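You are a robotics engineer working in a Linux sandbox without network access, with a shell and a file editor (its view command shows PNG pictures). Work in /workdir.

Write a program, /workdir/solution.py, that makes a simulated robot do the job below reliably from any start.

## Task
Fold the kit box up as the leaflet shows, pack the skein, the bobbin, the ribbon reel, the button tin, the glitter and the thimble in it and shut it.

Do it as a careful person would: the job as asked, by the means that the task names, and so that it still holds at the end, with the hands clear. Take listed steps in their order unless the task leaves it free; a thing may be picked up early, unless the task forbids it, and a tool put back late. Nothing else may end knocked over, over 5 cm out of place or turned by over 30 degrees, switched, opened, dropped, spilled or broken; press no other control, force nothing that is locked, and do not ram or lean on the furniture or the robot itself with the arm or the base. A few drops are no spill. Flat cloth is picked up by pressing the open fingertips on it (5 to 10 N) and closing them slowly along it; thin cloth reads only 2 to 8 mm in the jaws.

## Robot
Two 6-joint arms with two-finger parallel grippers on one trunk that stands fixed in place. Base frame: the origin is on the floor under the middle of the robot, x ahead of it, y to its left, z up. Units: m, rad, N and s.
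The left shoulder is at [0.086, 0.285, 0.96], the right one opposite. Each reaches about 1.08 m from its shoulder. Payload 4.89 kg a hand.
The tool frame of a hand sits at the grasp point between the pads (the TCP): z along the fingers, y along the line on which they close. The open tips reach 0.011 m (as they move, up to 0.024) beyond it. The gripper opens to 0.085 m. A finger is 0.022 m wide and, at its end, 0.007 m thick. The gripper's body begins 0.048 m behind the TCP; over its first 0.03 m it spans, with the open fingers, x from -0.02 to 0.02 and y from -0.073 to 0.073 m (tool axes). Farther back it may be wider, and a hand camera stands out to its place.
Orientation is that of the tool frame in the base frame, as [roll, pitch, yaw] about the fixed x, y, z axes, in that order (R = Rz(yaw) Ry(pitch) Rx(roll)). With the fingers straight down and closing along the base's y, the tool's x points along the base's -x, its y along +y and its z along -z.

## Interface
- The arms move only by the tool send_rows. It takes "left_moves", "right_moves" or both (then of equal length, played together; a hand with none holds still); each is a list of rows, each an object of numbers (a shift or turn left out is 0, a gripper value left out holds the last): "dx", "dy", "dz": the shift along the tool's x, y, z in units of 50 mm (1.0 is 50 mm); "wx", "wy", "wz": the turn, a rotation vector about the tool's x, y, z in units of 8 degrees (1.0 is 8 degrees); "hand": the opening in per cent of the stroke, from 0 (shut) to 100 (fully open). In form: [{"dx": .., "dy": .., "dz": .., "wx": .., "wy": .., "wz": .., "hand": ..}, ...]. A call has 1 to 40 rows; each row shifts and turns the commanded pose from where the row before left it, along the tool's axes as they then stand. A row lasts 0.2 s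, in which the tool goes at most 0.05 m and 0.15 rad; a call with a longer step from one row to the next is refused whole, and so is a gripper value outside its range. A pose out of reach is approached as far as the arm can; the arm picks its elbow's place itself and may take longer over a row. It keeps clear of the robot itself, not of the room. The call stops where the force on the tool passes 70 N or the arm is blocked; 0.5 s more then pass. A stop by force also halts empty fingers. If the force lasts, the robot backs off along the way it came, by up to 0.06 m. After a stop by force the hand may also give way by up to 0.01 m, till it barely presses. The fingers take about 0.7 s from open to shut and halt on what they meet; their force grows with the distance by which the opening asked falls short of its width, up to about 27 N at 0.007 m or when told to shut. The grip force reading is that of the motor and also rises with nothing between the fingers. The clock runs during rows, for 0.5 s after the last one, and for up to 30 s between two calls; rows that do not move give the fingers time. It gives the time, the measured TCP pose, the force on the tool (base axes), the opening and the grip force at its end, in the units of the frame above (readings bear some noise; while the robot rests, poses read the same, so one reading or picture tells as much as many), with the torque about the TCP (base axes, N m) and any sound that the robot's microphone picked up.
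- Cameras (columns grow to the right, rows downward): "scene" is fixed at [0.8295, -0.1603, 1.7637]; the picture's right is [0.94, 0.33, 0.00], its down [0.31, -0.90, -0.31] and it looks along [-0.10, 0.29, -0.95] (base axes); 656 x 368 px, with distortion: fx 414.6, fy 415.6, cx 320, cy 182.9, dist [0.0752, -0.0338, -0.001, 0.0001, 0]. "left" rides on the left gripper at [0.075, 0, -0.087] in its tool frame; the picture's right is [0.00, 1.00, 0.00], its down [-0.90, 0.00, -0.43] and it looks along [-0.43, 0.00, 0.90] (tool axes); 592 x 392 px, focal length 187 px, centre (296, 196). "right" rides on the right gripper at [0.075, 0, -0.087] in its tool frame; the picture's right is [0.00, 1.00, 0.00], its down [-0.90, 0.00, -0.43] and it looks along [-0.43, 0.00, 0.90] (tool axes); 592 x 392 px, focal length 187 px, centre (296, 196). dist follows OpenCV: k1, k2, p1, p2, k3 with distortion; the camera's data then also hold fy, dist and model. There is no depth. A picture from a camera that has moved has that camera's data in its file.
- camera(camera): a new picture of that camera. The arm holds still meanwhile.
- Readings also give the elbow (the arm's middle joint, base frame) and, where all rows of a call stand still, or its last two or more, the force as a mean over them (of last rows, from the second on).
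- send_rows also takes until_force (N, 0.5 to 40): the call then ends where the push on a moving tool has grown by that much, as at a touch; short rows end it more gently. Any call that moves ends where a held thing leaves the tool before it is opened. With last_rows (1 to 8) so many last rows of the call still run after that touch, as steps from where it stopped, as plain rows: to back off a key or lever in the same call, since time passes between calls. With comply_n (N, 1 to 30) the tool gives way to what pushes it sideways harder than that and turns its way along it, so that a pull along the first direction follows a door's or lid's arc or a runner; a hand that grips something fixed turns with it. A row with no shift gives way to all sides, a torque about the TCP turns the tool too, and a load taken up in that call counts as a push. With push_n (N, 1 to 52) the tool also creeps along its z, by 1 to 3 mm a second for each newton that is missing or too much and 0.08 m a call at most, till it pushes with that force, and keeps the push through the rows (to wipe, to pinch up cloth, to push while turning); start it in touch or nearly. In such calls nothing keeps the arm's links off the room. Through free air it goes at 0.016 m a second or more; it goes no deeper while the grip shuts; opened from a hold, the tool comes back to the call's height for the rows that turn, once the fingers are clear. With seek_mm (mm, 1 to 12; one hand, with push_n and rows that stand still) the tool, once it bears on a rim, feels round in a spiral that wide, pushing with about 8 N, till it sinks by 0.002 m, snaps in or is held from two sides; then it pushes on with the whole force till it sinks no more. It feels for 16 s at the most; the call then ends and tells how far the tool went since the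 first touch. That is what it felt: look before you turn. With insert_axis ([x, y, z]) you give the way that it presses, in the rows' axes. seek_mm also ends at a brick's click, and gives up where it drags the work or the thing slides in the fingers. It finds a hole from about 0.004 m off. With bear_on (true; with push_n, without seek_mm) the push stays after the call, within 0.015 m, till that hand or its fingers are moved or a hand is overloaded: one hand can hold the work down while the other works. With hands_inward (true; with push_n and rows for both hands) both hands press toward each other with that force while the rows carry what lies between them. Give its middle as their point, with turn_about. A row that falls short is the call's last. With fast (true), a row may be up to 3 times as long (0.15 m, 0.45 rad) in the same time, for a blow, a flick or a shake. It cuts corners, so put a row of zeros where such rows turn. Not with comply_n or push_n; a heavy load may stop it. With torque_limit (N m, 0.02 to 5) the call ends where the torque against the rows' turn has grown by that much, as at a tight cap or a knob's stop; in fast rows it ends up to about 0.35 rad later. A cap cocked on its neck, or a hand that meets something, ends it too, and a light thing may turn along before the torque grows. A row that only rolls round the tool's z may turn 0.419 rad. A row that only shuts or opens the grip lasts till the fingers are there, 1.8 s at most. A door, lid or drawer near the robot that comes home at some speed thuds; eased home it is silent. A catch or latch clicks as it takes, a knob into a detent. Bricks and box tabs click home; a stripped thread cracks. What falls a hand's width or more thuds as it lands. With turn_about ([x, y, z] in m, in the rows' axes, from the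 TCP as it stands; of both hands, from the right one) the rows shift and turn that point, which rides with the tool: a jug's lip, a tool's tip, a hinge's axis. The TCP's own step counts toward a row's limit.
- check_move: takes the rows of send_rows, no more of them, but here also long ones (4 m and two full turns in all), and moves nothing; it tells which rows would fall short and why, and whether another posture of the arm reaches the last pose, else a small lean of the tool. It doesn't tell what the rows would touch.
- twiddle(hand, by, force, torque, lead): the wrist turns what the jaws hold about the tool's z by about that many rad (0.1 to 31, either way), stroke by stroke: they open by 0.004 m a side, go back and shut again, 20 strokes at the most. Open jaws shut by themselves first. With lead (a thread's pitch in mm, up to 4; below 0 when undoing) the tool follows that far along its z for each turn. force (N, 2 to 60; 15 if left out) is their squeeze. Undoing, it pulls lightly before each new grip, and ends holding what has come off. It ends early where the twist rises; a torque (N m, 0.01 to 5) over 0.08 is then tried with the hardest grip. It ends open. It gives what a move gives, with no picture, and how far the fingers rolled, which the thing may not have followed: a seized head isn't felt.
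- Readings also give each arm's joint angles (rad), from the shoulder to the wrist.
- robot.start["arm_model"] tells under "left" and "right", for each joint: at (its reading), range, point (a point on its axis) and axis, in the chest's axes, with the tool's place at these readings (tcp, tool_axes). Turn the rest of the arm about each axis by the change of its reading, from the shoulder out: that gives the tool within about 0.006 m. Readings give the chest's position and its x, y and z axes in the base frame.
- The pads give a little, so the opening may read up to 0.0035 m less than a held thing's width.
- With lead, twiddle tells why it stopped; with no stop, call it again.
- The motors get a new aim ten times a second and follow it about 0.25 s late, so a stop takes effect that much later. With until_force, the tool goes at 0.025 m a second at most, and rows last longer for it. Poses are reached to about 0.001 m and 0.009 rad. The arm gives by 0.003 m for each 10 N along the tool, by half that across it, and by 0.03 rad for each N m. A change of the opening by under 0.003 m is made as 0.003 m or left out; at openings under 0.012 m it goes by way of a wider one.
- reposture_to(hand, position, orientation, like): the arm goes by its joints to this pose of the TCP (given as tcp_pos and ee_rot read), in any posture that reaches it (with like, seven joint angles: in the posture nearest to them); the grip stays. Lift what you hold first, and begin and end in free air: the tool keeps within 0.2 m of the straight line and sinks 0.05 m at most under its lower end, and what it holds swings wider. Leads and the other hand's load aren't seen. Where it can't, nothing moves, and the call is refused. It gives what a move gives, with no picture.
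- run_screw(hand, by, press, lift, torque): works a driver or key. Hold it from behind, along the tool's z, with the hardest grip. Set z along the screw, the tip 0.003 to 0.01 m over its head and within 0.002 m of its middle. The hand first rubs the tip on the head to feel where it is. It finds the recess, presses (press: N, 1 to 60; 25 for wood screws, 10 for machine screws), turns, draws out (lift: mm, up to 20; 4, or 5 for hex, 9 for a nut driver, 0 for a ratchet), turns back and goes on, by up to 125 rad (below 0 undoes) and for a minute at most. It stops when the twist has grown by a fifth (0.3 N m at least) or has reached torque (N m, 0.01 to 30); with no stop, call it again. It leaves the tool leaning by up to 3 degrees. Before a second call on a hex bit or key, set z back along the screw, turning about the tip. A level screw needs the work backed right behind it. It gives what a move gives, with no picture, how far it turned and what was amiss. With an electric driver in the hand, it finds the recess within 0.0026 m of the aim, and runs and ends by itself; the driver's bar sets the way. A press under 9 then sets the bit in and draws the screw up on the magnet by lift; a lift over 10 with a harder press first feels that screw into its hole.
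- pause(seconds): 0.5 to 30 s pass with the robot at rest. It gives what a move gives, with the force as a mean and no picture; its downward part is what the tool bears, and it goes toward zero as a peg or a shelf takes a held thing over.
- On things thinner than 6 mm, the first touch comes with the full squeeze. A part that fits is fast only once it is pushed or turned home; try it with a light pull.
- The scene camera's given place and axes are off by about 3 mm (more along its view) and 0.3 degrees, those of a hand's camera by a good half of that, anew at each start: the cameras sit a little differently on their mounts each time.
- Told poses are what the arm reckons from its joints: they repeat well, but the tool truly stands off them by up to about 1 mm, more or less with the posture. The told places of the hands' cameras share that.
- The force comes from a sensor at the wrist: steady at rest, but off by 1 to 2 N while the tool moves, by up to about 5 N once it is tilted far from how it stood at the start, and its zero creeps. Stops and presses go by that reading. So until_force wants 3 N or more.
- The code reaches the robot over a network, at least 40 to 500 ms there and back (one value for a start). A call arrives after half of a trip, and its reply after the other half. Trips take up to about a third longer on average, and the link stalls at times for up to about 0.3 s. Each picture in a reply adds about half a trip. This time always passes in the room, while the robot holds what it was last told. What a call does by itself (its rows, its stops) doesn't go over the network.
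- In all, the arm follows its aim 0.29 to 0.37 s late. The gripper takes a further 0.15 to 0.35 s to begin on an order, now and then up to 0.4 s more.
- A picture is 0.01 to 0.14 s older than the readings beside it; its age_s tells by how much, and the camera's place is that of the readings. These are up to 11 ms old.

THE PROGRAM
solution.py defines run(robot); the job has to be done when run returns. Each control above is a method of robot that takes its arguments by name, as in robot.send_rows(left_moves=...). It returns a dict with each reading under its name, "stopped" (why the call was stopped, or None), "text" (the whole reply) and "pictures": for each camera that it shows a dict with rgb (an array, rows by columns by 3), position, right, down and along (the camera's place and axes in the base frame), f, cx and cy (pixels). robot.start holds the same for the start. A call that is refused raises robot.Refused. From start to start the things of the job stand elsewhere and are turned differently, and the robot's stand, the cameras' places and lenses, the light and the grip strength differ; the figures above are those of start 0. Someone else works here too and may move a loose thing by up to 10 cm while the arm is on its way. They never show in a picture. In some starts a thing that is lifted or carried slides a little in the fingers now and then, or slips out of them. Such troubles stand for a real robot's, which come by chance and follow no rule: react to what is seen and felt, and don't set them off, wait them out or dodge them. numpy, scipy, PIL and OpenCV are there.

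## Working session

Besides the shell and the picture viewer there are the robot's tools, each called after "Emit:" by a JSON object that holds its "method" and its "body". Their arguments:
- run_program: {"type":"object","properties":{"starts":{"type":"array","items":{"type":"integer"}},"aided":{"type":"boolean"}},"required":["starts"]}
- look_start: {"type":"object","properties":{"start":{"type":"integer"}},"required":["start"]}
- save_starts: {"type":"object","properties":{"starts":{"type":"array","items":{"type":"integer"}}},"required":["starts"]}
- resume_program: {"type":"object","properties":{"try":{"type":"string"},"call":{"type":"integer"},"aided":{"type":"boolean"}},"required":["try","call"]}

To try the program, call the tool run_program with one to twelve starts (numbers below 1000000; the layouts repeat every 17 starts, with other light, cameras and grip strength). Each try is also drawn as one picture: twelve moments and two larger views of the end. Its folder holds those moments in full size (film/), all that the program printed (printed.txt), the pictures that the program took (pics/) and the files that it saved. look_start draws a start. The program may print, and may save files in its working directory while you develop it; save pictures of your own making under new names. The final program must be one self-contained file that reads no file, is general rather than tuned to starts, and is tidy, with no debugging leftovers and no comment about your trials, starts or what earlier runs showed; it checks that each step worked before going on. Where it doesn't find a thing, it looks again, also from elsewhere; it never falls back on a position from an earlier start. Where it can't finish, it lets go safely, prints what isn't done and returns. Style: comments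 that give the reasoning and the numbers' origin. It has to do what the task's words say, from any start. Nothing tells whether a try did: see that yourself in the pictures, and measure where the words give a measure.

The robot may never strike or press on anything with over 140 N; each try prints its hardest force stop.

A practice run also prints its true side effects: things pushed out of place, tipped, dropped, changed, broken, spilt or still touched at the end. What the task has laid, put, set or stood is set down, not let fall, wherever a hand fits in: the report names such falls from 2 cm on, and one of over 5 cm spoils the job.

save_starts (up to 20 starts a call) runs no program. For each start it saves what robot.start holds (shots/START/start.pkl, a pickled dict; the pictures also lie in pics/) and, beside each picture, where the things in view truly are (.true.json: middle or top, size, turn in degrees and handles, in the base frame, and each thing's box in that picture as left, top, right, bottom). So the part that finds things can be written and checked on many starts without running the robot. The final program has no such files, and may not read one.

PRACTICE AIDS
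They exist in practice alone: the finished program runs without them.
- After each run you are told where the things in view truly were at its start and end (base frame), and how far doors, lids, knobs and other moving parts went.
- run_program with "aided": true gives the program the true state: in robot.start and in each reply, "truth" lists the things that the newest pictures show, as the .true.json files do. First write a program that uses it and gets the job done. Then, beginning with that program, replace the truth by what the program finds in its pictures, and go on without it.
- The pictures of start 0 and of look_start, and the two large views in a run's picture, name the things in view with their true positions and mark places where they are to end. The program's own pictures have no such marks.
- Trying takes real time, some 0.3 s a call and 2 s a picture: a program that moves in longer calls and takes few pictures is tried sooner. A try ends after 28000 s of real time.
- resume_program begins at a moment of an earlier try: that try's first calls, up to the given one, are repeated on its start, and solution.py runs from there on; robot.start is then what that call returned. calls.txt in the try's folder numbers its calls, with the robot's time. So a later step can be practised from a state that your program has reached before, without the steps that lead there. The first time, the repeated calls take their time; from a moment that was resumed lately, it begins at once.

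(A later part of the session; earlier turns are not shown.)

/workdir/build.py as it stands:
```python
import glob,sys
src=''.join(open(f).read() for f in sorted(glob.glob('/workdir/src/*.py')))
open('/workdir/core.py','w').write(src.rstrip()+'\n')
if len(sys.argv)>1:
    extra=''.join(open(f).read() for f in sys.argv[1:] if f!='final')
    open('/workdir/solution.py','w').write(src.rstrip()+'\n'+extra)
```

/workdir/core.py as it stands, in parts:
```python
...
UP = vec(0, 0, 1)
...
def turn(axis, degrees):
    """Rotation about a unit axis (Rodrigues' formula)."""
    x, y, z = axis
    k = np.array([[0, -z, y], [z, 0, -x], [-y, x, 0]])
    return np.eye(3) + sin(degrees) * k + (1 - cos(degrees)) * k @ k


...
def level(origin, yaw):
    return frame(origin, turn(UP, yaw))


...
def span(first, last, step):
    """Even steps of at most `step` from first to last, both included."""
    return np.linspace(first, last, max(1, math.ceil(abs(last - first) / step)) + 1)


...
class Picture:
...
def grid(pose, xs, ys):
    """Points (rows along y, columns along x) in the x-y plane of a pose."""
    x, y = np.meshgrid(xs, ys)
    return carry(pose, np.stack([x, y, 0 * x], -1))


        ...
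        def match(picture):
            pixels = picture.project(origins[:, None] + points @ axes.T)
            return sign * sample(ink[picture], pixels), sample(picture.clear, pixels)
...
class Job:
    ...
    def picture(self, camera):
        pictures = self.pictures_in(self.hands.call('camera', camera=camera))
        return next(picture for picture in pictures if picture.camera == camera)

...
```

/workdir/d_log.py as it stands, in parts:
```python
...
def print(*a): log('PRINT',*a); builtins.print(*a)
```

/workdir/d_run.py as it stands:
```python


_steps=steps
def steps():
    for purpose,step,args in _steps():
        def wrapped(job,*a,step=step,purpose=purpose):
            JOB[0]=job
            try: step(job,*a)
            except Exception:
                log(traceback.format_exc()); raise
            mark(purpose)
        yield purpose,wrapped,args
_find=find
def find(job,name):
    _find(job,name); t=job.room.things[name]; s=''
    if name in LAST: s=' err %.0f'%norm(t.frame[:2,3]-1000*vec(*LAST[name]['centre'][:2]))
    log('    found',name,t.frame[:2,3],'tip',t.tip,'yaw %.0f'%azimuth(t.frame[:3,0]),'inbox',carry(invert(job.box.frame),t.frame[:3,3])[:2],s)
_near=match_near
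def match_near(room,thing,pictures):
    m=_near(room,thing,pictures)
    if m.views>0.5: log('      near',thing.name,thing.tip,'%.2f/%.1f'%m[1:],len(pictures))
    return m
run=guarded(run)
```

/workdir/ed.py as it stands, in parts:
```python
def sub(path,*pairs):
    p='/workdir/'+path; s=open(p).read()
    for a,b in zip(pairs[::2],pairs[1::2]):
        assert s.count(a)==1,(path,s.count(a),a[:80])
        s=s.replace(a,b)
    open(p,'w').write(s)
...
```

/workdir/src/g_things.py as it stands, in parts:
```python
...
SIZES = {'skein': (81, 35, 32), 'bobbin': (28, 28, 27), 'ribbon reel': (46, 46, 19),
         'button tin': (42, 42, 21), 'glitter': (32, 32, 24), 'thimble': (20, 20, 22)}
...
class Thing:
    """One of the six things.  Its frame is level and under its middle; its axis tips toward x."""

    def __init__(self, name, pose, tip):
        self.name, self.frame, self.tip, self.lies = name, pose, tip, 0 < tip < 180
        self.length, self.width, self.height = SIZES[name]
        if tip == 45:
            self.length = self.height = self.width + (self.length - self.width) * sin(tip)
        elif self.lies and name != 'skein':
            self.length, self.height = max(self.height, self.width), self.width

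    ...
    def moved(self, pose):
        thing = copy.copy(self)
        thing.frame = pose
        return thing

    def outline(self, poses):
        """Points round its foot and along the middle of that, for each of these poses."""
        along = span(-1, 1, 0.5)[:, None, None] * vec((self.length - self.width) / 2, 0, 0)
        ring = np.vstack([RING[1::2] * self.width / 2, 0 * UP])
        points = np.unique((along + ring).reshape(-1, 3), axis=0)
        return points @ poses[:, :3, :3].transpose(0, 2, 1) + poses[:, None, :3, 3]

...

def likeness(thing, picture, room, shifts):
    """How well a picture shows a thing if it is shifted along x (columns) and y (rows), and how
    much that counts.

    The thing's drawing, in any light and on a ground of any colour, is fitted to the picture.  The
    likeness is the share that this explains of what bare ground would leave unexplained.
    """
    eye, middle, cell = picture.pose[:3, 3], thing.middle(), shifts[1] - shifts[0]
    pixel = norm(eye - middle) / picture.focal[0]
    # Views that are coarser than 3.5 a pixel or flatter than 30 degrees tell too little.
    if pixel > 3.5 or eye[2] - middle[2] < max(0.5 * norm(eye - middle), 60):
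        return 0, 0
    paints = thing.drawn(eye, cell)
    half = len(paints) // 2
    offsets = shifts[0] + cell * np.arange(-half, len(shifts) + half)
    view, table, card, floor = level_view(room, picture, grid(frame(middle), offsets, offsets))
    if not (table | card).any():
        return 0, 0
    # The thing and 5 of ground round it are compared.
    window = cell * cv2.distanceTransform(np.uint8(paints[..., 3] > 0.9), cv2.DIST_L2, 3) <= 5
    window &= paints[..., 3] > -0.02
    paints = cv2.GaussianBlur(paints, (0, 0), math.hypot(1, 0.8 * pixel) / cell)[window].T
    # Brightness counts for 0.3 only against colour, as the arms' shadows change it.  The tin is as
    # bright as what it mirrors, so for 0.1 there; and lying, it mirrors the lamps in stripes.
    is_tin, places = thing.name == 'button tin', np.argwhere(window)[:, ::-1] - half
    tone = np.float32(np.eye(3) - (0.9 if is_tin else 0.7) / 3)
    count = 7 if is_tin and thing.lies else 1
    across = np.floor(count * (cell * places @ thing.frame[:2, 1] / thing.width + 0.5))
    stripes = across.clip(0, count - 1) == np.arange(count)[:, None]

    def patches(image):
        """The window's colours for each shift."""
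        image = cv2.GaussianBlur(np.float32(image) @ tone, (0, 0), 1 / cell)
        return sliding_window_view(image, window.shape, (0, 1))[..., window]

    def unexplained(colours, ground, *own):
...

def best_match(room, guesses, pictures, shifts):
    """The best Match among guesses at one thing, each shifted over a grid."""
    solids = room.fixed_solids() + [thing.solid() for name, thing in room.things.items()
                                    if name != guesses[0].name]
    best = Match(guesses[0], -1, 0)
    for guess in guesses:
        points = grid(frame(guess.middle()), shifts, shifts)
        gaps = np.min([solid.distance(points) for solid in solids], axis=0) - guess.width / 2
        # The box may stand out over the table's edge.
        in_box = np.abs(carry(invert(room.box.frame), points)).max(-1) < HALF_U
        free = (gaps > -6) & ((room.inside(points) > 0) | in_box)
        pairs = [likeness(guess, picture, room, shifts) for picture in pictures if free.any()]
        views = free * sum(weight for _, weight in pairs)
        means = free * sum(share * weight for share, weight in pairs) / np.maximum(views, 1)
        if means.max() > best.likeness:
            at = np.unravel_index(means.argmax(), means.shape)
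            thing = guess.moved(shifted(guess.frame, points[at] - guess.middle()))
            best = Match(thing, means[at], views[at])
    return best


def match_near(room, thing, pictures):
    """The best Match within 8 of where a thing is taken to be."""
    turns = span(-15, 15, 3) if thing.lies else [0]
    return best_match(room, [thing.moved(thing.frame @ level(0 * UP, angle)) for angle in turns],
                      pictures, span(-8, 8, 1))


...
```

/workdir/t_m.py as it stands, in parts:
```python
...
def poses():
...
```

```bash
cd /workdir && cat src/i_look.py src/l_pack.py
```

```text
# ---------------------------------------------------------------------------------------------
# Looking
# ---------------------------------------------------------------------------------------------

def survey(job):
    """Find the blank, the table and the leaflet, and learn how the cameras sit on their mounts."""
    hands, room = job.hands, job.room
    pictures = job.pictures_in(hands.reply)
    hands.move({side: [shifted(pose, UP * max(5, room.top + 330 - pose[2, 3]))]
                for side, pose in hands.pose.items()}, step=45)
    box = search_box(Box((0, 0, room.top), 0), pictures, range(-180, 180, 4), vec(600, 100), 560)
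    room.box = box = fit_box(box, pictures, dict(x=20, y=20, z=20, yaw=5), mounts=MOUNT_DOUBT)[0]
    room.table = find_table(pictures, box)      # for now, as its near edge may be hidden
    for camera in (0, 90, -90, 180):
        room.leaflet = find_leaflet(pictures, box)
        if room.leaflet is not None:
            break
        pictures += job.view(carry(box.frame, (0, 100, 0)), 430, cameras=[box.yaw + camera])
    else:
        raise Trouble('the leaflet was not found, so the arms cannot keep clear of it')
    # Two pictures with the camera on opposite sides tell its mount's error from the blank's place.
    for side, camera in ((LEFT, -90), (LEFT, 90), (RIGHT, 90), (RIGHT, -90)):
        pictures += job.view(carry(box.frame, (-30, 0, 0)), 260, [side],
                             box.yaw + camera + vec(0, -25, 25))
    pictures += job.view(carry(box.frame, (-330, 0, 0)), 300,
                         cameras=box.yaw + vec(60, 90, 120, -60, -90, -120))
    room.box = fit_box(box, pictures, dict(x=5, y=5, z=5, yaw=1), mounts=MOUNT_DOUBT)[0]
    room.top = job.box.origin[2] = feel_top(job)
    for mount in job.mounts.values():
        mount[:] = 0
    room.box = fit_box(job.box, pictures, dict(x=5, y=5, yaw=1), mounts=MOUNT_DOUBT)[0]
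    borne, expected = edge_tally(job.box, pictures, PANELS)
    if borne < 0.5 * expected:
        raise Trouble('the flat blank was not found')
    room.table, room.leaflet[2, 3] = find_table(pictures, job.box), room.top
    return pictures


def feel_top(job):
    """The table's height, from a touch on the blank."""
    def touch(job, side, camera):
        job.hands.travel({side: (job.box.pose(vec(-30, 0, 90), tool(camera)), 0)})
        job.hands.nudge(side, -82 * UP, step=20, touch='card')
        job.hands.press(side, -UP, 10, 18)

    way = job.plan(touch, [(0, (side, camera)) for side in OTHER for camera in range(0, 360, 90)],
                   job.parking)
    if way is None:
        raise NoWay('the blank is out of reach')
    job.begin(way)
    touch(job, *way.arguments)
    side = way.arguments[0]
    height = carry(job.hands.measured(side), TIP)[2] - CARD
    job.hands.nudge(side, 90 * UP)
    return height


def look(job, changed=(), pictures=None):
    """Find the box anew, and the angles of the `changed` panels: first from where the hands are,
    then from right above with the camera on one side after the other."""
    pictures = pictures or [job.picture(side) for side in OTHER]
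    target = np.mean([job.box.corners()[name].mean(0) for name in ('floor', *changed)], axis=0)
    for attempt in range(5):
        box, error = relocate(job.box, pictures, changed)
        if error < 1:
            job.place_box(box)
            return
        if attempt == 1:
            pictures.append(job.picture('scene'))
        cameras = job.box.yaw + 135 * attempt + vec(-45, 0, 45) if attempt else range(0, 360, 45)
        pictures += job.view(target, 260 + 30 * attempt, cameras=cameras)
    # A panel that shows too little of itself is put where it fits best, if all else fits.
    box, error = locate(box, pictures)
    if error >= 1:
        raise Trouble('the box was not seen well enough')
    job.place_box(box)


def look_at_lid(job):
    """Find how the lid stands: roughly, so that the hands can keep clear of it, and then from both
    sides and from behind, where a gap under it shows."""
    pictures = [job.picture(camera) for camera in job.mounts]
    job.place_box(swing_lid(job.box, pictures))
    for camera in (90, -90, 180):
        pictures += job.view(job.box.origin + WALL * UP, 270,
                             cameras=job.box.yaw + camera + vec(0, -25, 25))
    job.place_box(swing_lid(job.box, pictures))
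    look(job, pictures=pictures)


def glance(job, cameras=OTHER):
    """Correct the box's place from where the hands are, if it is seen well from there.  Returns
    whether it is now known; for that, a poor view will do if it shows the box unmoved."""
    if not job.hands.live:
        return True
    box, error = relocate(job.box, [job.picture(camera) for camera in cameras])
    if error < 1:
        job.place_box(box)
    return error < 3 and max(apart(box.frame, job.box.frame)) < 3


def find(job, name):
    """Find a thing anew: from above its place, with the camera on several sides, and at last from
    all over the table.  In good views it has a likeness of 0.5 to 0.9, while other things, edges
    and shadows seldom get to 0.4."""
    room, pictures, last = job.room, [], job.room.things[name]
    spots = grid(room.table, span(120, 780, 220), span(110, 550, 220)).reshape(-1, 3)
    spots = [last.middle()] * 3 + sorted(spots, key=lambda spot: norm(spot - last.middle()))
    for attempt, spot in enumerate(spots):
        cameras = 135 * attempt + vec(-45, 0, 45) if attempt else range(0, 360, 45)
        pictures = pictures[-2:] + job.view(spot, 250, cameras=cameras, slant=0.3)
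        # Coarse views add up, but one with glare on the thing must not spoil a clear one.
        match = max((match_near(room, last, some) for some in (pictures, pictures[-1:])),
                    key=lambda match: match.likeness)
        if match.likeness < 0.5:
            # It may have been moved by 100, or have slipped from the fingers and tipped over.
            # What looks like it elsewhere has to do so in two more views, unlike a shadow.
            other = match_far(room, name, pictures, spot, 150)
            if other.likeness > max(match.likeness, 0.3):
                pictures = job.views(other.thing.middle(), 240)
                match = max(match_near(room, other.thing, pictures),
                            match_far(room, name, pictures, other.thing.middle(), 50),
                            key=lambda match: match.likeness)
                match = match._replace(likeness=match.likeness * min(match.views / 1.5, 1))
        if match.likeness > 0.42:
            room.things[name] = match.thing
            return
    raise Trouble(f'the {name} was not found')


def find_all(job, pictures):
    """Find the six things.  The blank takes up the near half of the table, and has been seen."""
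    room = job.room
    for spot in grid(room.table, (560, 780), (110, 300)).reshape(-1, 3):
        pictures += job.view(spot, 300)
    middle = carry(room.table, (*TABLE_SIZE / 2, 0))
    for name in SIZES:
        match = match_far(room, name, pictures, middle, 550, tipped=False)
        room.things[name] = match.thing
        if match.likeness < 0.5:
            find(job, name)


def check_things(job, pictures, wanted=()):
    """See that the `wanted` things are where they are taken to be.  Find them anew if not, and so
    any other thing whose place these pictures show to be bare."""
    for name, thing in list(job.room.things.items()):
        match = match_near(job.room, thing, pictures)
        if name not in wanted:
            gone = match.views > 0.9 and match.likeness < 0.15
        elif match.likeness > 0.5:
            gone, job.room.things[name] = False, match.thing
        else:
            # A thing loses its gloss in the hand's shadow, so in its place a faint likeness does.
            gone = match.likeness < 0.25 or apart(match.thing.frame, thing.frame)[0] > 4
        if gone:
            find(job, name)


# ---------------------------------------------------------------------------------------------
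# Packing
# ---------------------------------------------------------------------------------------------

# The corners (u, v) of the part of the floor that ears, wings and flap keep clear of as the lid
# comes down.
PACKING = vec(-76, -78), vec(68, 78)
# A place (u, v) for each thing, the skein lying along v.  Packed in order, things and fingers
# then keep 10 from each other and from the walls.
SLOTS = {'skein': (-2, 32), 'bobbin': (46, 37), 'ribbon reel': (-6, -53), 'button tin': (45, -31),
         'glitter': (-48, -8), 'thimble': (-47, 42)}


# A thing in a hand, and the tool's pose in the thing's frame.
Load = collections.namedtuple('Load', 'side thing grasp')


def spare_room(thing, poses):
    """How far inside the packing area a thing lies, at each of these poses in the box's frame."""
    outline = thing.outline(poses)[..., :2]
    return np.minimum(outline - PACKING[0], PACKING[1] - outline).min((1, 2))


def is_packed(job, thing, slack=4):
    """Whether a thing lies in the packing area, give or take what pictures can tell."""
    return spare_room(thing, (invert(job.box.frame) @ thing.frame)[None])[0] > -slack


def opening_for(thing, slope):
    """13 to spare a side; less where the jaws slope (a sine), or the lower one would be in the
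    table before they are round the thing."""
    return thing.width + 26 - 22 * abs(slope)


def grasps(thing):
    """Costs, and tool poses in a thing's frame, for taking it by its sides.  The hand leans to
    reach far, best away from its camera.  A round thing lets the jaws stay level then, but for the
    farthest places, where that would take the last joint to its stop."""
    is_round, costs, poses = not thing.lies, [], []
    # What leans on a wall is taken farther down, where the fingers are clear of that.
    middle = UP * thing.height * (0.7 if is_round else 0.5) - (thing.tip == 45) * vec(16, 0, 12)
    for camera, lean, roll in itertools.product(
            range(0, 360, 15 if is_round else 180), (-25, -12, 0, 12, 22, 30, 37, 44, 51, 58),
            (0, -10, 10) if is_round else (0, -10, 10, -20, 20, -27, 27, -33, 33, -38, 38)):
        if is_round and roll and lean < 44:
            continue
        axes = turn(heading(camera), roll) @ tool(camera, camera + 180, lean)
        # The pads' lowest corner stays 2.5 over the table, also while the jaws are still open.
        wide = opening_for(thing, axes[2, 1])
        low = 2.5 + PAD_X * abs(axes[2, 0]) + (wide / 2 + 5) * abs(axes[2, 1])
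        beyond = min((middle[2] - low) / -axes[2, 2], 11)
        if beyond > -5:
            poses.append(frame(middle + (beyond - reach(thing.width)) * axes[:, 2], axes))
            costs.append(abs(lean) / 20 + (roll / (6 if is_round else 14)) ** 2)
    return np.array(costs), np.array(poses)


def places_in_box(job, thing):
    """Costs, and poses in the box's frame, of the free places nearest to a thing's slot."""
    offsets = np.arange(-10, 11) * np.abs(np.arange(-10, 11)) ** 0.5 * 3.5
    slot = vec(*SLOTS[thing.name], CARD)
    spots = grid(frame(slot), offsets, offsets).reshape(-1, 3)
    poses = np.array([level(spot, 90) for spot in spots[norm(spots - slot).argsort()]])
    free = job.room.clearance(thing.outline(job.box.frame @ poses) + 5 * UP) > 5
    poses = poses[free & (spare_room(thing, poses) >= 0)][:50]
    yaws = range(0, 360, 180 if thing.lies else 15)
    poses = np.concatenate([poses @ level(0 * UP, yaw) for yaw in yaws])
    return norm(poses[:, :3, 3] - slot) / 8, poses


def places_on_table(job, thing):
    """The same for free places on the table near the box, where both arms reach well."""
    box, offsets = job.box, span(-360, 360, 30)
    spots = grid(box.frame, offsets, offsets).reshape(-1, 3)
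    costs = norm(spots - box.origin) / 100 + norm(spots - thing.frame[:3, 3]) / 200
    free = ((job.room.clearance(spots[:, None] + 30 * UP) > 85) & (norm(spots - box.origin) > 150)
            & (job.room.inside(spots) > 60) & (norm(spots - thing.frame[:3, 3]) > 60)
            & (spots[:, 0] < 870))
    order = np.flatnonzero(free)[costs[free].argsort()][:30]
    swings = (0, -30, 30, -60, 60)
    poses = [invert(box.frame) @ level(spots[i], azimuth(thing.frame[:3, 0]) + swing)
             for i in order for swing in swings]
    return (costs[order, None] + np.abs(swings) / 100).ravel(), np.reshape(poses, (-1, 4, 4))


def take(job, side, name, grasp):
    """Take a thing from where it stands."""
    hands, thing = job.hands, job.room.things[name]
    pose, wide = thing.frame @ grasp, opening_for(thing, grasp[2, 1])
    hands.travel({side: (shifted(pose, -75 * pose[:3, 2]), wide)})
    hands.go(side, shifted(pose, -42 * pose[:3, 2]), touch='things')
    job.load = Load(side, job.room.things.pop(name), grasp)
    # Feeling its way, as the thing may have been moved since the last picture.
    if hands.go(side, pose, step=5, touch='things', until_force=6):
        raise Trouble('a finger met something on the way down')
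    # Jaws told to shut press with up to 45 N, which would crack the reel.  They go in by their
    # least step, which adds 20 N at most, till they hold firmly.  The skein gives by 12 till then.
    first = thing.width - (15 if name == 'skein' else 2.5)
    for opening in np.arange(first, 0.3 * thing.width, -3.2):
        hands.grip(side, opening, 'things')
        if hands.holds(side, 10):
            break
    hands.expect_hold(side, 0, wide - 4)


def slide(job, side, name, pose, dip, pull):
    """Slide a thing that the jaws cannot get round.  The shut tips come down to `pose`, or till
    they touch it, and then go on by `dip` and by `pull`."""
    hands, thing = job.hands, job.room.things[name]
    hands.travel({side: (shifted(pose, 60 * UP + pull), 0)})
    job.load = Load(side, job.room.things.pop(name), invert(thing.frame) @ pose)
    hands.go(side, shifted(pose, 20 * UP), touch='things')
    hands.go(side, pose, step=4, touch='things', until_force=3)
    dipped = shifted(hands.pose[side], dip)
    hands.go(side, dipped, shifted(dipped, pull), step=4, touch='things')
    hands.nudge(side, 60 * UP, touch='things')
    job.load, job.room.things[name] = None, thing.moved(shifted(thing.frame, pull))


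def bring(job, goal):
    """Carry the held thing, level, to over its `goal` in the box's frame.  It goes only as high as
    it has to, so that it would not fall far."""
    hands, (side, thing, grasp) = job.hands, job.load
    start, end = hands.pose[side] @ invert(grasp), job.box.frame @ goal
    yaw, swing = azimuth(start[:3, 0]), wrap(azimuth(end[:3, 0]) - azimuth(start[:3, 0]))
    shift = end[:3, 3] - start[:3, 3]
    # Of the two ways to turn, the one that does not take the last joint past its stop.
    for swing in (swing, swing - math.copysign(360, swing)):
        count = math.ceil(max(norm(shift[:2]) / 15, abs(swing) / 7, 1))
        poses = np.array([level(start[:3, 3] + share * shift, yaw + share * swing)
                          for share in np.linspace(0, 1, count + 1)])
        if Posture(side, poses @ grasp).smooth():
            break
    heights, above = np.full(len(poses), np.inf), np.full(len(poses), True)
    for height in range(112, 10, -6):
        poses[:, 2, 3] = job.room.top + height
        spheres = Posture(side, poses @ grasp).spheres(thing.width)
        free = np.minimum(job.room.clearance(thing.outline(poses)), job.room.gap(spheres)) > 13
        above &= free | (heights == np.inf)
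        heights[above & free] = height
    if heights.max() == np.inf:
        raise NoWay('something is in the way')
    # Rising and sinking by 10 a step at most, it is up in good time.
    steps = np.arange(len(poses))
    slopes = 10 * (np.abs(steps - steps[:, None]) - 1).clip(0)
    poses[:, 2, 3] = job.room.top + (heights - slopes).max(1)
    hands.go(side, *poses @ grasp, step=20, touch='things')
    hands.expect_hold(side, 0, STROKE)


def put(job, goal):
    """Lower the held thing till it stands, which is early if it has slid in the fingers."""
    hands, (side, thing, grasp) = job.hands, job.load
    thing = thing.moved(job.box.frame @ goal)
    pose = thing.frame @ grasp
    height = hands.pose[side][2, 3] - pose[2, 3]
    hands.go(side, shifted(pose, height * UP), touch='things')
    if height > 50:
        hands.go(side, shifted(pose, 45 * UP), step=15, touch='things')
    hands.go(side, shifted(pose, -1.5 * UP), step=5, touch='things', until_force=4)
    if hands.pose[side][2, 3] > pose[2, 3] + 20:
        hands.go(side, shifted(pose, height * UP), step=15)
        raise Trouble('it met something on the way down')
    hands.grip(side, max(hands.width(side), thing.width) + 8, 'things')
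    job.load = None
    hands.go(side, shifted(pose, -35 * pose[:3, 2]), shifted(pose, 50 * UP - 35 * pose[:3, 2]),
             step=15, touch='things')
    job.room.things[thing.name] = thing


def deliver(job, side, goal):
    bring(job, goal)
    put(job, goal)


def fetch(job, side, name, grasp, goal):
    take(job, side, name, grasp)
    deliver(job, side, goal)


def best_goals(job, side, thing, grasp, places, count):
    """The few cheapest (cost, goal) among `places` for a thing that is held in this way."""
    costs, goals = places
    poses = job.box.frame @ goals @ grasp
    near = Posture(side, poses).spare > 1
    if not near.any():
        return []
    rows = np.stack([poses[near] @ frame(-back * UP) for back in (0, 18, 35)], axis=1)
    costs = costs[near] + job.rate(side, rows, thing.width + 8, 'things')[0]
    return [(costs[i], goals[near][i]) for i in costs.argsort()[:count] if costs[i] < np.inf]


def plan_fetch(job, name, find_places):
    """The cheapest Way to bring a thing to one of the places that find_places gives, or None."""
    without = job.twin()
    thing = without.room.things.pop(name)
    (costs, poses), places, options = grasps(thing), find_places(without, thing), []
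    rows = thing.frame @ np.stack([poses @ frame(-75 * UP), poses], axis=1)
    for side in OTHER:
        totals = costs + without.rate(side, rows, np.repeat(opening_for(thing, poses[:, 2, 1]), 2),
                                      'things')[0]
        options += [(totals[i], i, side) for i in totals.argsort()[:12] if totals[i] < np.inf]
    best = None
    for total, i, side in sorted(options) if len(places[0]) else ():
        if best and total + places[0].min() + 1 > best.cost:
            break
        variants = [(costs[i] + cost, (side, name, poses[i], goal))
                    for cost, goal in best_goals(without, side, thing, poses[i], places, 5)]
        way = job.plan(fetch, variants, job.parking)
        best = way if way and (not best or way.cost < best.cost) else best
    return best


def plan_deliver(job, find_places):
    """The same for the thing that is held."""
    side, thing, grasp = job.load
    goals = best_goals(job, side, thing, grasp, find_places(job, thing), 30)
    return job.plan(deliver, [(cost, (side, goal)) for cost, goal in goals], job.parking)


def plan_slide(job, name):
    """The cheapest Way to slide a thing to where it has more room, or else nearer; or None."""
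    without, variants = job.twin(), []
    thing = without.room.things.pop(name)
    pulls = np.vstack([far * RING for far in (0, 8, 16, 24)])
    poses = np.array([shifted(thing.frame, pull) for pull in pulls])
    gaps = without.room.clearance(poses[:, None, :3, 3] + 5 * UP).reshape(4, -1) - thing.width / 2
    merits = np.where(np.minimum.accumulate(gaps) > -8, gaps, -np.inf).ravel()  # not through a wall
    if is_packed(job, thing, 30):
        merits += 2 * np.minimum(spare_room(thing, invert(job.box.frame) @ poses), 2)
    pull, hemmed_in = pulls[len(RING) + merits[len(RING):].argmax()], gaps[0, 0] < 35
    # Pressed by 1.5, which is 4 N, it follows the pads and the loose box hardly does.
    for side, camera, lean, off in itertools.product(
            OTHER if hemmed_in else (), range(0, 360, 30), (0, 15), (0, 5)):
        axes = tool(camera, azimuth(pull), lean)
        top = thing.middle() + (thing.height / 2 - 3) * UP + off * pull / norm(pull)
        variants.append((lean / 10 + off / 5,
                         (side, name, frame(top - axes @ TIP, axes), -1.5 * UP, pull)))
    # Lying across the arm at the end of its reach, it would need one finger under the table.  It
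    # would also roll out from under the tips, so their lower edge is hooked behind its top.
    for side, back, camera, lean in itertools.product(
            OTHER if thing.lies and not hemmed_in else (), range(110, 251, 5), (90, -90),
            (44, 51, 58)):
        axes, behind = tool(back + camera, back, lean), UP - heading(back)
        edge = TIP - vec(0, PAD_Y, 0) * np.sign(axes[2, 1])
        pose = frame(thing.middle() + 0.3 * thing.width * behind - axes @ edge, axes)
        variants.append((lean / 20, (side, name, pose, -7 * behind, 43 * heading(back))))
    return job.plan(slide, variants, job.parking)


def plan_pack(job, name):
    """Straight into the box; or, if the hand has to lean too far for that, first nearer to it."""
    if job.load:
        thing, plan = job.load.thing, functools.partial(plan_deliver, job)
    else:
        thing, plan = job.room.things[name], functools.partial(plan_fetch, job, name)
    direct = plan(places_in_box)
    if direct and (direct.cost < 6 or norm(thing.frame[:3, 3] - job.box.origin) < 280):
        return direct
    way = plan(places_on_table) or direct or (None if job.load else plan_slide(job, name))
    if way is None:
        raise NoWay('the arms have no way to do it')
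    return way
```

```bash
cd /workdir && export OMP_NUM_THREADS=1 OPENBLAS_NUM_THREADS=1 && cp -r src src_086 && cat > e.py <<'EOF'
from ed import *
sub('src/g_things.py',
"def likeness(thing, picture, room, shifts):",
"def likeness(thing, picture, room, shifts, count=1):",
"""    The thing's drawing, in any light and on a ground of any colour, is fitted to the picture.  The
    likeness is the share that this explains of what bare ground would leave unexplained.
""",
"""    The thing's drawing is fitted to the picture, on a ground of any colour and in any light, which
    may differ between `count` stripes along its axis.  The likeness is the share that this explains
    of what bare ground would leave unexplained.
""",
"""    # bright as what it mirrors, so for 0.1 there; and lying, it mirrors the lamps in stripes.
    is_tin, places = thing.name == 'button tin', np.argwhere(window)[:, ::-1] - half
    tone = np.float32(np.eye(3) - (0.9 if is_tin else 0.7) / 3)
    count = 7 if is_tin and thing.lies else 1
""",
"""    # bright as what it mirrors, so for 0.1 there.
    tone = np.float32(np.eye(3) - (0.9 if thing.name == 'button tin' else 0.7) / 3)
    places = np.argwhere(window)[:, ::-1] - half
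""",
"""def best_match(room, guesses, pictures, shifts):
    \"\"\"The best Match among guesses at one thing, each shifted over a grid.\"\"\"
""",
"""def best_match(room, guesses, pictures, shifts, count=None):
    \"\"\"The best Match among guesses at one thing, each shifted over a grid.\"\"\"
    count = count or guesses[0].stripes
""",
"[likeness(guess, picture, room, shifts) for picture in pictures if free.any()]",
"[likeness(guess, picture, room, shifts, count) for picture in pictures if free.any()]",
"""        self.length, self.width, self.height = SIZES[name]
""",
"""        self.length, self.width, self.height = SIZES[name]
        self.stripes = 7 if self.lies and name == 'button tin' else 1   # in which it mirrors lamps
""",
"""    turns = span(-15, 15, 3) if thing.lies else [0]
    return best_match(room, [thing.moved(thing.frame @ level(0 * UP, angle)) for angle in turns],
                      pictures, span(-8, 8, 1))
""",
"""    match = best_match(room, thing.turned(span(-15, 15, 3) if thing.lies else [0]), pictures,
                       span(-8, 8, 1))
    if thing.stripes == 1:
        return match
    # Stripes fit so freely that they tell what it is, but its place only to 15 and not its turn.
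    exact = best_match(room, match.thing.turned(span(-90, 90, 7.5)), pictures, span(-18, 18, 1.5), 1)
    return match._replace(thing=exact.thing)
""",
"""    def outline(self, poses):
""",
"""    def turned(self, angles):
        return [self.moved(self.frame @ level(0 * UP, angle)) for angle in angles]

    def outline(self, poses):
""")
EOF
python e.py && awk 'length>100' src/*.py; python build.py && time python -c "
from t_m import *
print(poses())"; cat tmp/m3.txt
```

```text
        pairs = [likeness(guess, picture, room, shifts, count) for picture in pictures if free.any()]
    exact = best_match(room, match.thing.turned(span(-90, 90, 7.5)), pictures, span(-18, 18, 1.5), 1)
0.76(-0,-1,2) 0.80(1,-1,5) 0.75(-4,1,-4) 0.81(-2,0,-1) 0.80(2,-0,2) 0.84(-0,-0,0) 0.74(-1,-1,-1) 0.66(-4,-4,4) 0.64(-6,-1,2) 0.70(0,-2,-15) 0.70(-1,-1,-6)
real	0m23.141s
user	0m20.181s
sys	0m2.905s
```

```bash
cd /workdir && export OMP_NUM_THREADS=1 OPENBLAS_NUM_THREADS=1 && cat > e.py <<'EOF'
from ed import *
sub('src/g_things.py',
"def likeness(thing, picture, room, shifts, count=1):",
"def likeness(thing, picture, room, shifts):",
"may differ between `count` stripes along its axis.  The likeness is the share that this explains\n    of what bare ground would leave unexplained.",
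"may differ from stripe to stripe.  The likeness is the share that this explains of what bare\n    ground would leave unexplained.",
"""    places = np.argwhere(window)[:, ::-1] - half
""",
"""    places, count = np.argwhere(window)[:, ::-1] - half, thing.stripes
""",
"shifts, count=None):", "shifts):",
"    count = count or guesses[0].stripes\n", "",
"likeness(guess, picture, room, shifts, count)", "likeness(guess, picture, room, shifts)",
"""    def __init__(self, name, pose, tip):
""",
"""    def __init__(self, name, pose, tip, stripes=7):
""",
"""        self.stripes = 7 if self.lies and name == 'button tin' else 1   # in which it mirrors lamps
""",
"""        # Lying, the tin mirrors the lamps in stripes along its axis.
        self.stripes = stripes if self.lies and name == 'button tin' else 1
""",
"""    # Stripes fit so freely that they tell what it is, but its place only to 15 and not its turn.
    exact = best_match(room, match.thing.turned(span(-90, 90, 7.5)), pictures, span(-18, 18, 1.5), 1)
    return match._replace(thing=exact.thing)
""",
"""    # Stripes fit so freely that they tell its place only to 18, and not how it is turned.
    plain = Thing(thing.name, match.thing.frame, thing.tip, stripes=1)
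    exact = best_match(room, plain.turned(span(-90, 90, 7.5)), pictures, span(-18, 18, 1.5))
    return match._replace(thing=thing.moved(exact.thing.frame))
""")
EOF
python e.py && awk 'length>100' src/*.py; python build.py && python -c "
from t_m import *
print(poses())"; cat d_x.py; head -c 600 d_state.py; python build.py d_log.py d_run.py d_state.py d_x.py
```

```text
0.76(-0,-1,2) 0.80(1,-1,5) 0.75(-4,1,-4) 0.81(-2,0,-1) 0.80(2,-0,2) 0.84(-0,-0,0) 0.74(-1,-1,-1) 0.66(-4,-4,4) 0.64(-6,-1,2) 0.70(0,-2,-15) 0.70(-1,-1,-6)

@guarded
def run(robot):
    job=restore(robot,SAVED); h=job.hands
    for s in OTHER: h.pose[s]=h.measured(s); h.opening[s]=h.width(s)
    job.room.things['button tin']=Thing('button tin',job.box.frame@level(vec(47,-32,0),0),0); find(job,'button tin')
    for name in SIZES: pack(job,name); mark(name)
    count_contents(job); shut(job)

SAVED=pickle.loads(base64.b64decode(b'gASVBAwAAAAAAABdlH2UKIwBbpRNOAGMA2pvYpR9lCiMBm1vdW50c5R9lCiMBGxlZnSUjBZudW1weS5fY29yZS5tdWx0aWFycmF5lIwMX3JlY29uc3RydWN0lJOUjAVudW1weZSMB25kYXJyYXmUk5RLAIWUQwFilIeUUpQoSwFLBoWUaAuMBWR0eXBllJOUjAJmOJSJiIeUUpQoSwOMATyUTk5OSv////9K/////0sAdJRiiUMwQ3wx1v9+8j8juJNnA7zSvyiasvlxrtI/h8x/dpIhwb8atoYtCRmhv8fO8KgrCMK/lHSUYowFcmlnaHSUaApoDUsAhZRoD4eUUpQoSwFLBoWUaBeJQzBT6lTx48zyP54rgpCbsNW/RedkqsUqAEBpFmR4DUHBvyFkHiDrYb6/I2LbkONByj+UdJRijAVzY2VuZZRoCmgNSwCFlGgPh5RSlChLAUsGhZRoF4lDMPUUDfYlUu0/WCGozVuwrT9ZYizjNTn5P1o68aHOXqg/Ix4KYUCpp7/JRUXsOXbCv5R0lGJ1jAhmYWlsdXJlc5RLA
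```

Emit:
{"method": "resume_program", "body": {"try": "084_start74", "call": 324, "aided": true}}

```text
start 74: the program ran to its end; ended at 823 s after 14 calls; force stops 0; side effects: none; picture: runs/087_start74/film.png
truly, at the start (base frame, m): kit box middle [0.659, 0.279, 0.741], turned 79.0 degrees; skein middle [0.941, 0.251, 0.756], turned 96.0 degrees; kit box inside top [0.657, 0.28, 0.743], turned 79.0 degrees; bobbin middle [1.038, 0.133, 0.753], turned -95.0 degrees; ribbon reel middle [0.964, 0.362, 0.749], turned -119.0 degrees; button tin middle [0.842, 0.073, 0.75], turned 8.0 degrees; glitter middle [0.968, 0.151, 0.752], turned -113.0 degrees; thimble middle [0.864, 0.171, 0.751], turned 88.0 degrees; leaflet middle [0.718, 0.532, 0.873], turned -4.0 degrees; kit box right back ear middle [0.572, 0.416, 0.741], turned to 0.0 degrees (shut 90.0, open 0.0); kit box right side middle [0.681, 0.394, 0.741], turned to 0.0 degrees (shut 90.0, open 0.0); kit box right lid wing middle [0.461, 0.427, 0.741], turned to 0.0 degrees (shut 90.0, open 0.0); kit box back wall middle [0.549, 0.301, 0.741], turned to -0.0 degrees (shut 90.0, open 0.0); kit box right front ear middle [0.792, 0.373, 0.741], turned to -0.0 degrees (shut 90.0, open 0.0); kit box left side middle [0.637, 0.164, 0.741], turned to 0.0 degrees (shut 90.0, open 0.0); kit box left back ear middle [0.527, 0.186, 0.741], turned to 0.0 degrees (shut 90.0, open 0.0)
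truly, at the end (base frame, m): kit box middle [0.62, 0.151, 0.741], turned 88.0 degrees; skein middle [0.62, 0.182, 0.759], turned 89.0 degrees; kit box inside top [0.618, 0.151, 0.743], turned 88.0 degrees; bobbin middle [0.671, 0.187, 0.756], turned -68.0 degrees; ribbon reel middle [0.613, 0.099, 0.752], turned 148.0 degrees; button tin middle [0.717, 0.101, 0.761], turned 88.0 degrees; glitter middle [0.968, 0.151, 0.752], turned -113.0 degrees; thimble middle [0.864, 0.171, 0.751], turned 88.0 degrees; kit box wall top middle [0.703, 0.148, 0.792], turned to 93.3 degrees (shut 90.0, open 0.0); kit box front wall middle [0.707, 0.148, 0.767], turned to 89.5 degrees (shut 90.0, open 0.0); kit box inner wall middle [0.7, 0.148, 0.767], turned to 85.9 degrees (shut 90.0, open 0.0); kit box left side middle [0.617, 0.059, 0.767], turned to 90.0 degrees (shut 90.0, open 0.0); kit box right side middle [0.623, 0.242, 0.767], turned to 90.0 degrees (shut 90.0, open 0.0); kit box left back ear middle [0.536, 0.091, 0.767], turned to 92.3 degrees (shut 90.0, open 0.0); kit box right back ear middle [0.541, 0.217, 0.767], turned to 93.8 degrees (shut 90.0, open 0.0); kit box back wall middle [0.512, 0.154, 0.756], turned to 35.3 degrees (shut 90.0, open 0.0)
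truly, parts that move: kit box right back ear turns from 90 (shut) to 0 (open) degrees: 0 at the start, 0 to 93.8 on the way, 93.8 at the end; kit box right side turns from 90 (shut) to 0 (open) degrees: 0 at the start, 0 to 90 on the way, 90 at the end; kit box right lid wing turns from 90 (shut) to 0 (open) degrees: 0 at the start, 0 to 93.1 on the way, 93.1 at the end; kit box back wall turns from 90 (shut) to 0 (open) degrees: -0 at the start, -0 to 35.3 on the way, 35.3 at the end; kit box right front ear turns from 90 (shut) to 0 (open) degrees: -0 at the start, -0 to -0 on the way, -0 at the end; kit box left side turns from 90 (shut) to 0 (open) degrees: 0 at the start, 0 to 90 on the way, 90 at the end; kit box left back ear turns from 90 (shut) to 0 (open) degrees: 0 at the start, 0 to 92.3 on the way, 92.3 at the end; kit box wall top turns from 90 (shut) to 0 (open) degrees: 93.3 at the start, 93.3 to 93.3 on the way, 93.3 at the end
lies else [0]), pictures,
                       span(-8, 8, 1))
  File "solution.py", line 1439, in best_match
    pairs = [likeness(guess, picture, room, shifts) for picture in pictures if free.any()]
             ~~~~~~~~^^^^^^^^^^^^^^^^^^^^^^^^^^^^^^
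  File "solution.py", line 1395, in likeness
    places, count = np.argwhere(window)[:, ::-1] - half, thing.stripes
                                                         ^^^^^^^^^^^^^
AttributeError: 'Thing' object has no attribute 'stripes'
```

```bash
cd /workdir && sed -i '1i Thing.stripes=1' d_x.py && python build.py d_log.py d_run.py d_state.py d_x.py
```

```text
(no output)
```

Emit:
{"method": "resume_program", "body": {"try": "084_start74", "call": 324, "aided": true}}

```text
start 74: the program ran to its end; ended at 1939 s after 324 calls; force stops 0; side effects: none; picture: runs/088_start74/film.png
truly, at the start (base frame, m): kit box middle [0.659, 0.279, 0.741], turned 79.0 degrees; skein middle [0.941, 0.251, 0.756], turned 96.0 degrees; kit box inside top [0.657, 0.28, 0.743], turned 79.0 degrees; bobbin middle [1.038, 0.133, 0.753], turned -95.0 degrees; ribbon reel middle [0.964, 0.362, 0.749], turned -119.0 degrees; button tin middle [0.842, 0.073, 0.75], turned 8.0 degrees; glitter middle [0.968, 0.151, 0.752], turned -113.0 degrees; thimble middle [0.864, 0.171, 0.751], turned 88.0 degrees; leaflet middle [0.718, 0.532, 0.873], turned -4.0 degrees; kit box right back ear middle [0.572, 0.416, 0.741], turned to 0.0 degrees (shut 90.0, open 0.0); kit box right side middle [0.681, 0.394, 0.741], turned to 0.0 degrees (shut 90.0, open 0.0); kit box right lid wing middle [0.461, 0.427, 0.741], turned to 0.0 degrees (shut 90.0, open 0.0); kit box back wall middle [0.549, 0.301, 0.741], turned to -0.0 degrees (shut 90.0, open 0.0); kit box right front ear middle [0.792, 0.373, 0.741], turned to -0.0 degrees (shut 90.0, open 0.0); kit box left side middle [0.637, 0.164, 0.741], turned to 0.0 degrees (shut 90.0, open 0.0); kit box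 left back ear middle [0.527, 0.186, 0.741], turned to 0.0 degrees (shut 90.0, open 0.0)
truly, at the end (base frame, m): kit box middle [0.608, 0.155, 0.741], turned 88.0 degrees; skein middle [0.608, 0.186, 0.759], turned 89.0 degrees; kit box inside top [0.606, 0.155, 0.743], turned 88.0 degrees; bobbin middle [0.66, 0.191, 0.756], turned -68.0 degrees; ribbon reel middle [0.602, 0.103, 0.752], turned 149.0 degrees; button tin middle [0.706, 0.121, 0.761], turned 89.0 degrees; glitter middle [0.968, 0.151, 0.752], turned -113.0 degrees; thimble middle [0.864, 0.171, 0.751], turned 88.0 degrees; kit box wall top middle [0.691, 0.152, 0.792], turned to 93.3 degrees (shut 90.0, open 0.0); kit box front wall middle [0.694, 0.152, 0.767], turned to 89.5 degrees (shut 90.0, open 0.0); kit box inner wall middle [0.687, 0.152, 0.767], turned to 85.9 degrees (shut 90.0, open 0.0); kit box right side middle [0.61, 0.246, 0.767], turned to 90.0 degrees (shut 90.0, open 0.0); kit box left side middle [0.605, 0.063, 0.767], turned to 90.0 degrees (shut 90.0, open 0.0); kit box right back ear middle [0.528, 0.22, 0.767], turned to 93.6 degrees (shut 90.0, open 0.0); kit box left back ear middle [0.524, 0.094, 0.767], turned to 92.2 degrees (shut 90.0, open 0.0); kit box back wall middle [0.5, 0.157, 0.756], turned to 33.7 degrees (shut 90.0, open 0.0)
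truly, parts that move: kit box right back ear turns from 90 (shut) to 0 (open) degrees: 0 at the start, 0 to 93.8 on the way, 93.6 at the end; kit box right side turns from 90 (shut) to 0 (open) degrees: 0 at the start, 0 to 90 on the way, 90 at the end; kit box right lid wing turns from 90 (shut) to 0 (open) degrees: 0 at the start, 0 to 93.1 on the way, 93.1 at the end; kit box back wall turns from 90 (shut) to 0 (open) degrees: -0 at the start, -0 to 35.3 on the way, 33.7 at the end; kit box right front ear turns from 90 (shut) to 0 (open) degrees: -0 at the start, -0 to -0 on the way, -0 at the end; kit box left side turns from 90 (shut) to 0 (open) degrees: 0 at the start, 0 to 90 on the way, 90 at the end; kit box left back ear turns from 90 (shut) to 0 (open) degrees: 0 at the start, 0 to 92.3 on the way, 92.2 at the end; kit box wall top turns from 90 (shut) to 0 (open) degrees: 93.3 at the start, 93.3 to 93.3 on the way, 93.3 at the end
The button tin gave trouble: a finger met something on the way down
The button tin gave trouble: things do not stay put
The button tin gave trouble: the left jaws hold nothing
The button tin gave trouble: things do not stay put
The button tin gave trouble: things do not stay put
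The button tin gave trouble: a finger met something on the way down
The button tin gave trouble: things do not stay put
The button tin gave trouble: a finger met something on the way down
The button tin gave trouble: the right jaws hold nothing
Traceback (most recent call last):
  File "solution.py", line 2927, in run
    try: f(robot)
         ~^^^^^^^
  File "solution.py", line 2993, in run
    for name in SIZES: pack(job,name); mark(name)
                       ~~~~^^^^^^^^^^
  File "solution.py", line 2777, in pack
    raise Trouble(f'the {name} could not be packed')
<run_path>.Trouble: the button tin could not be packed
```

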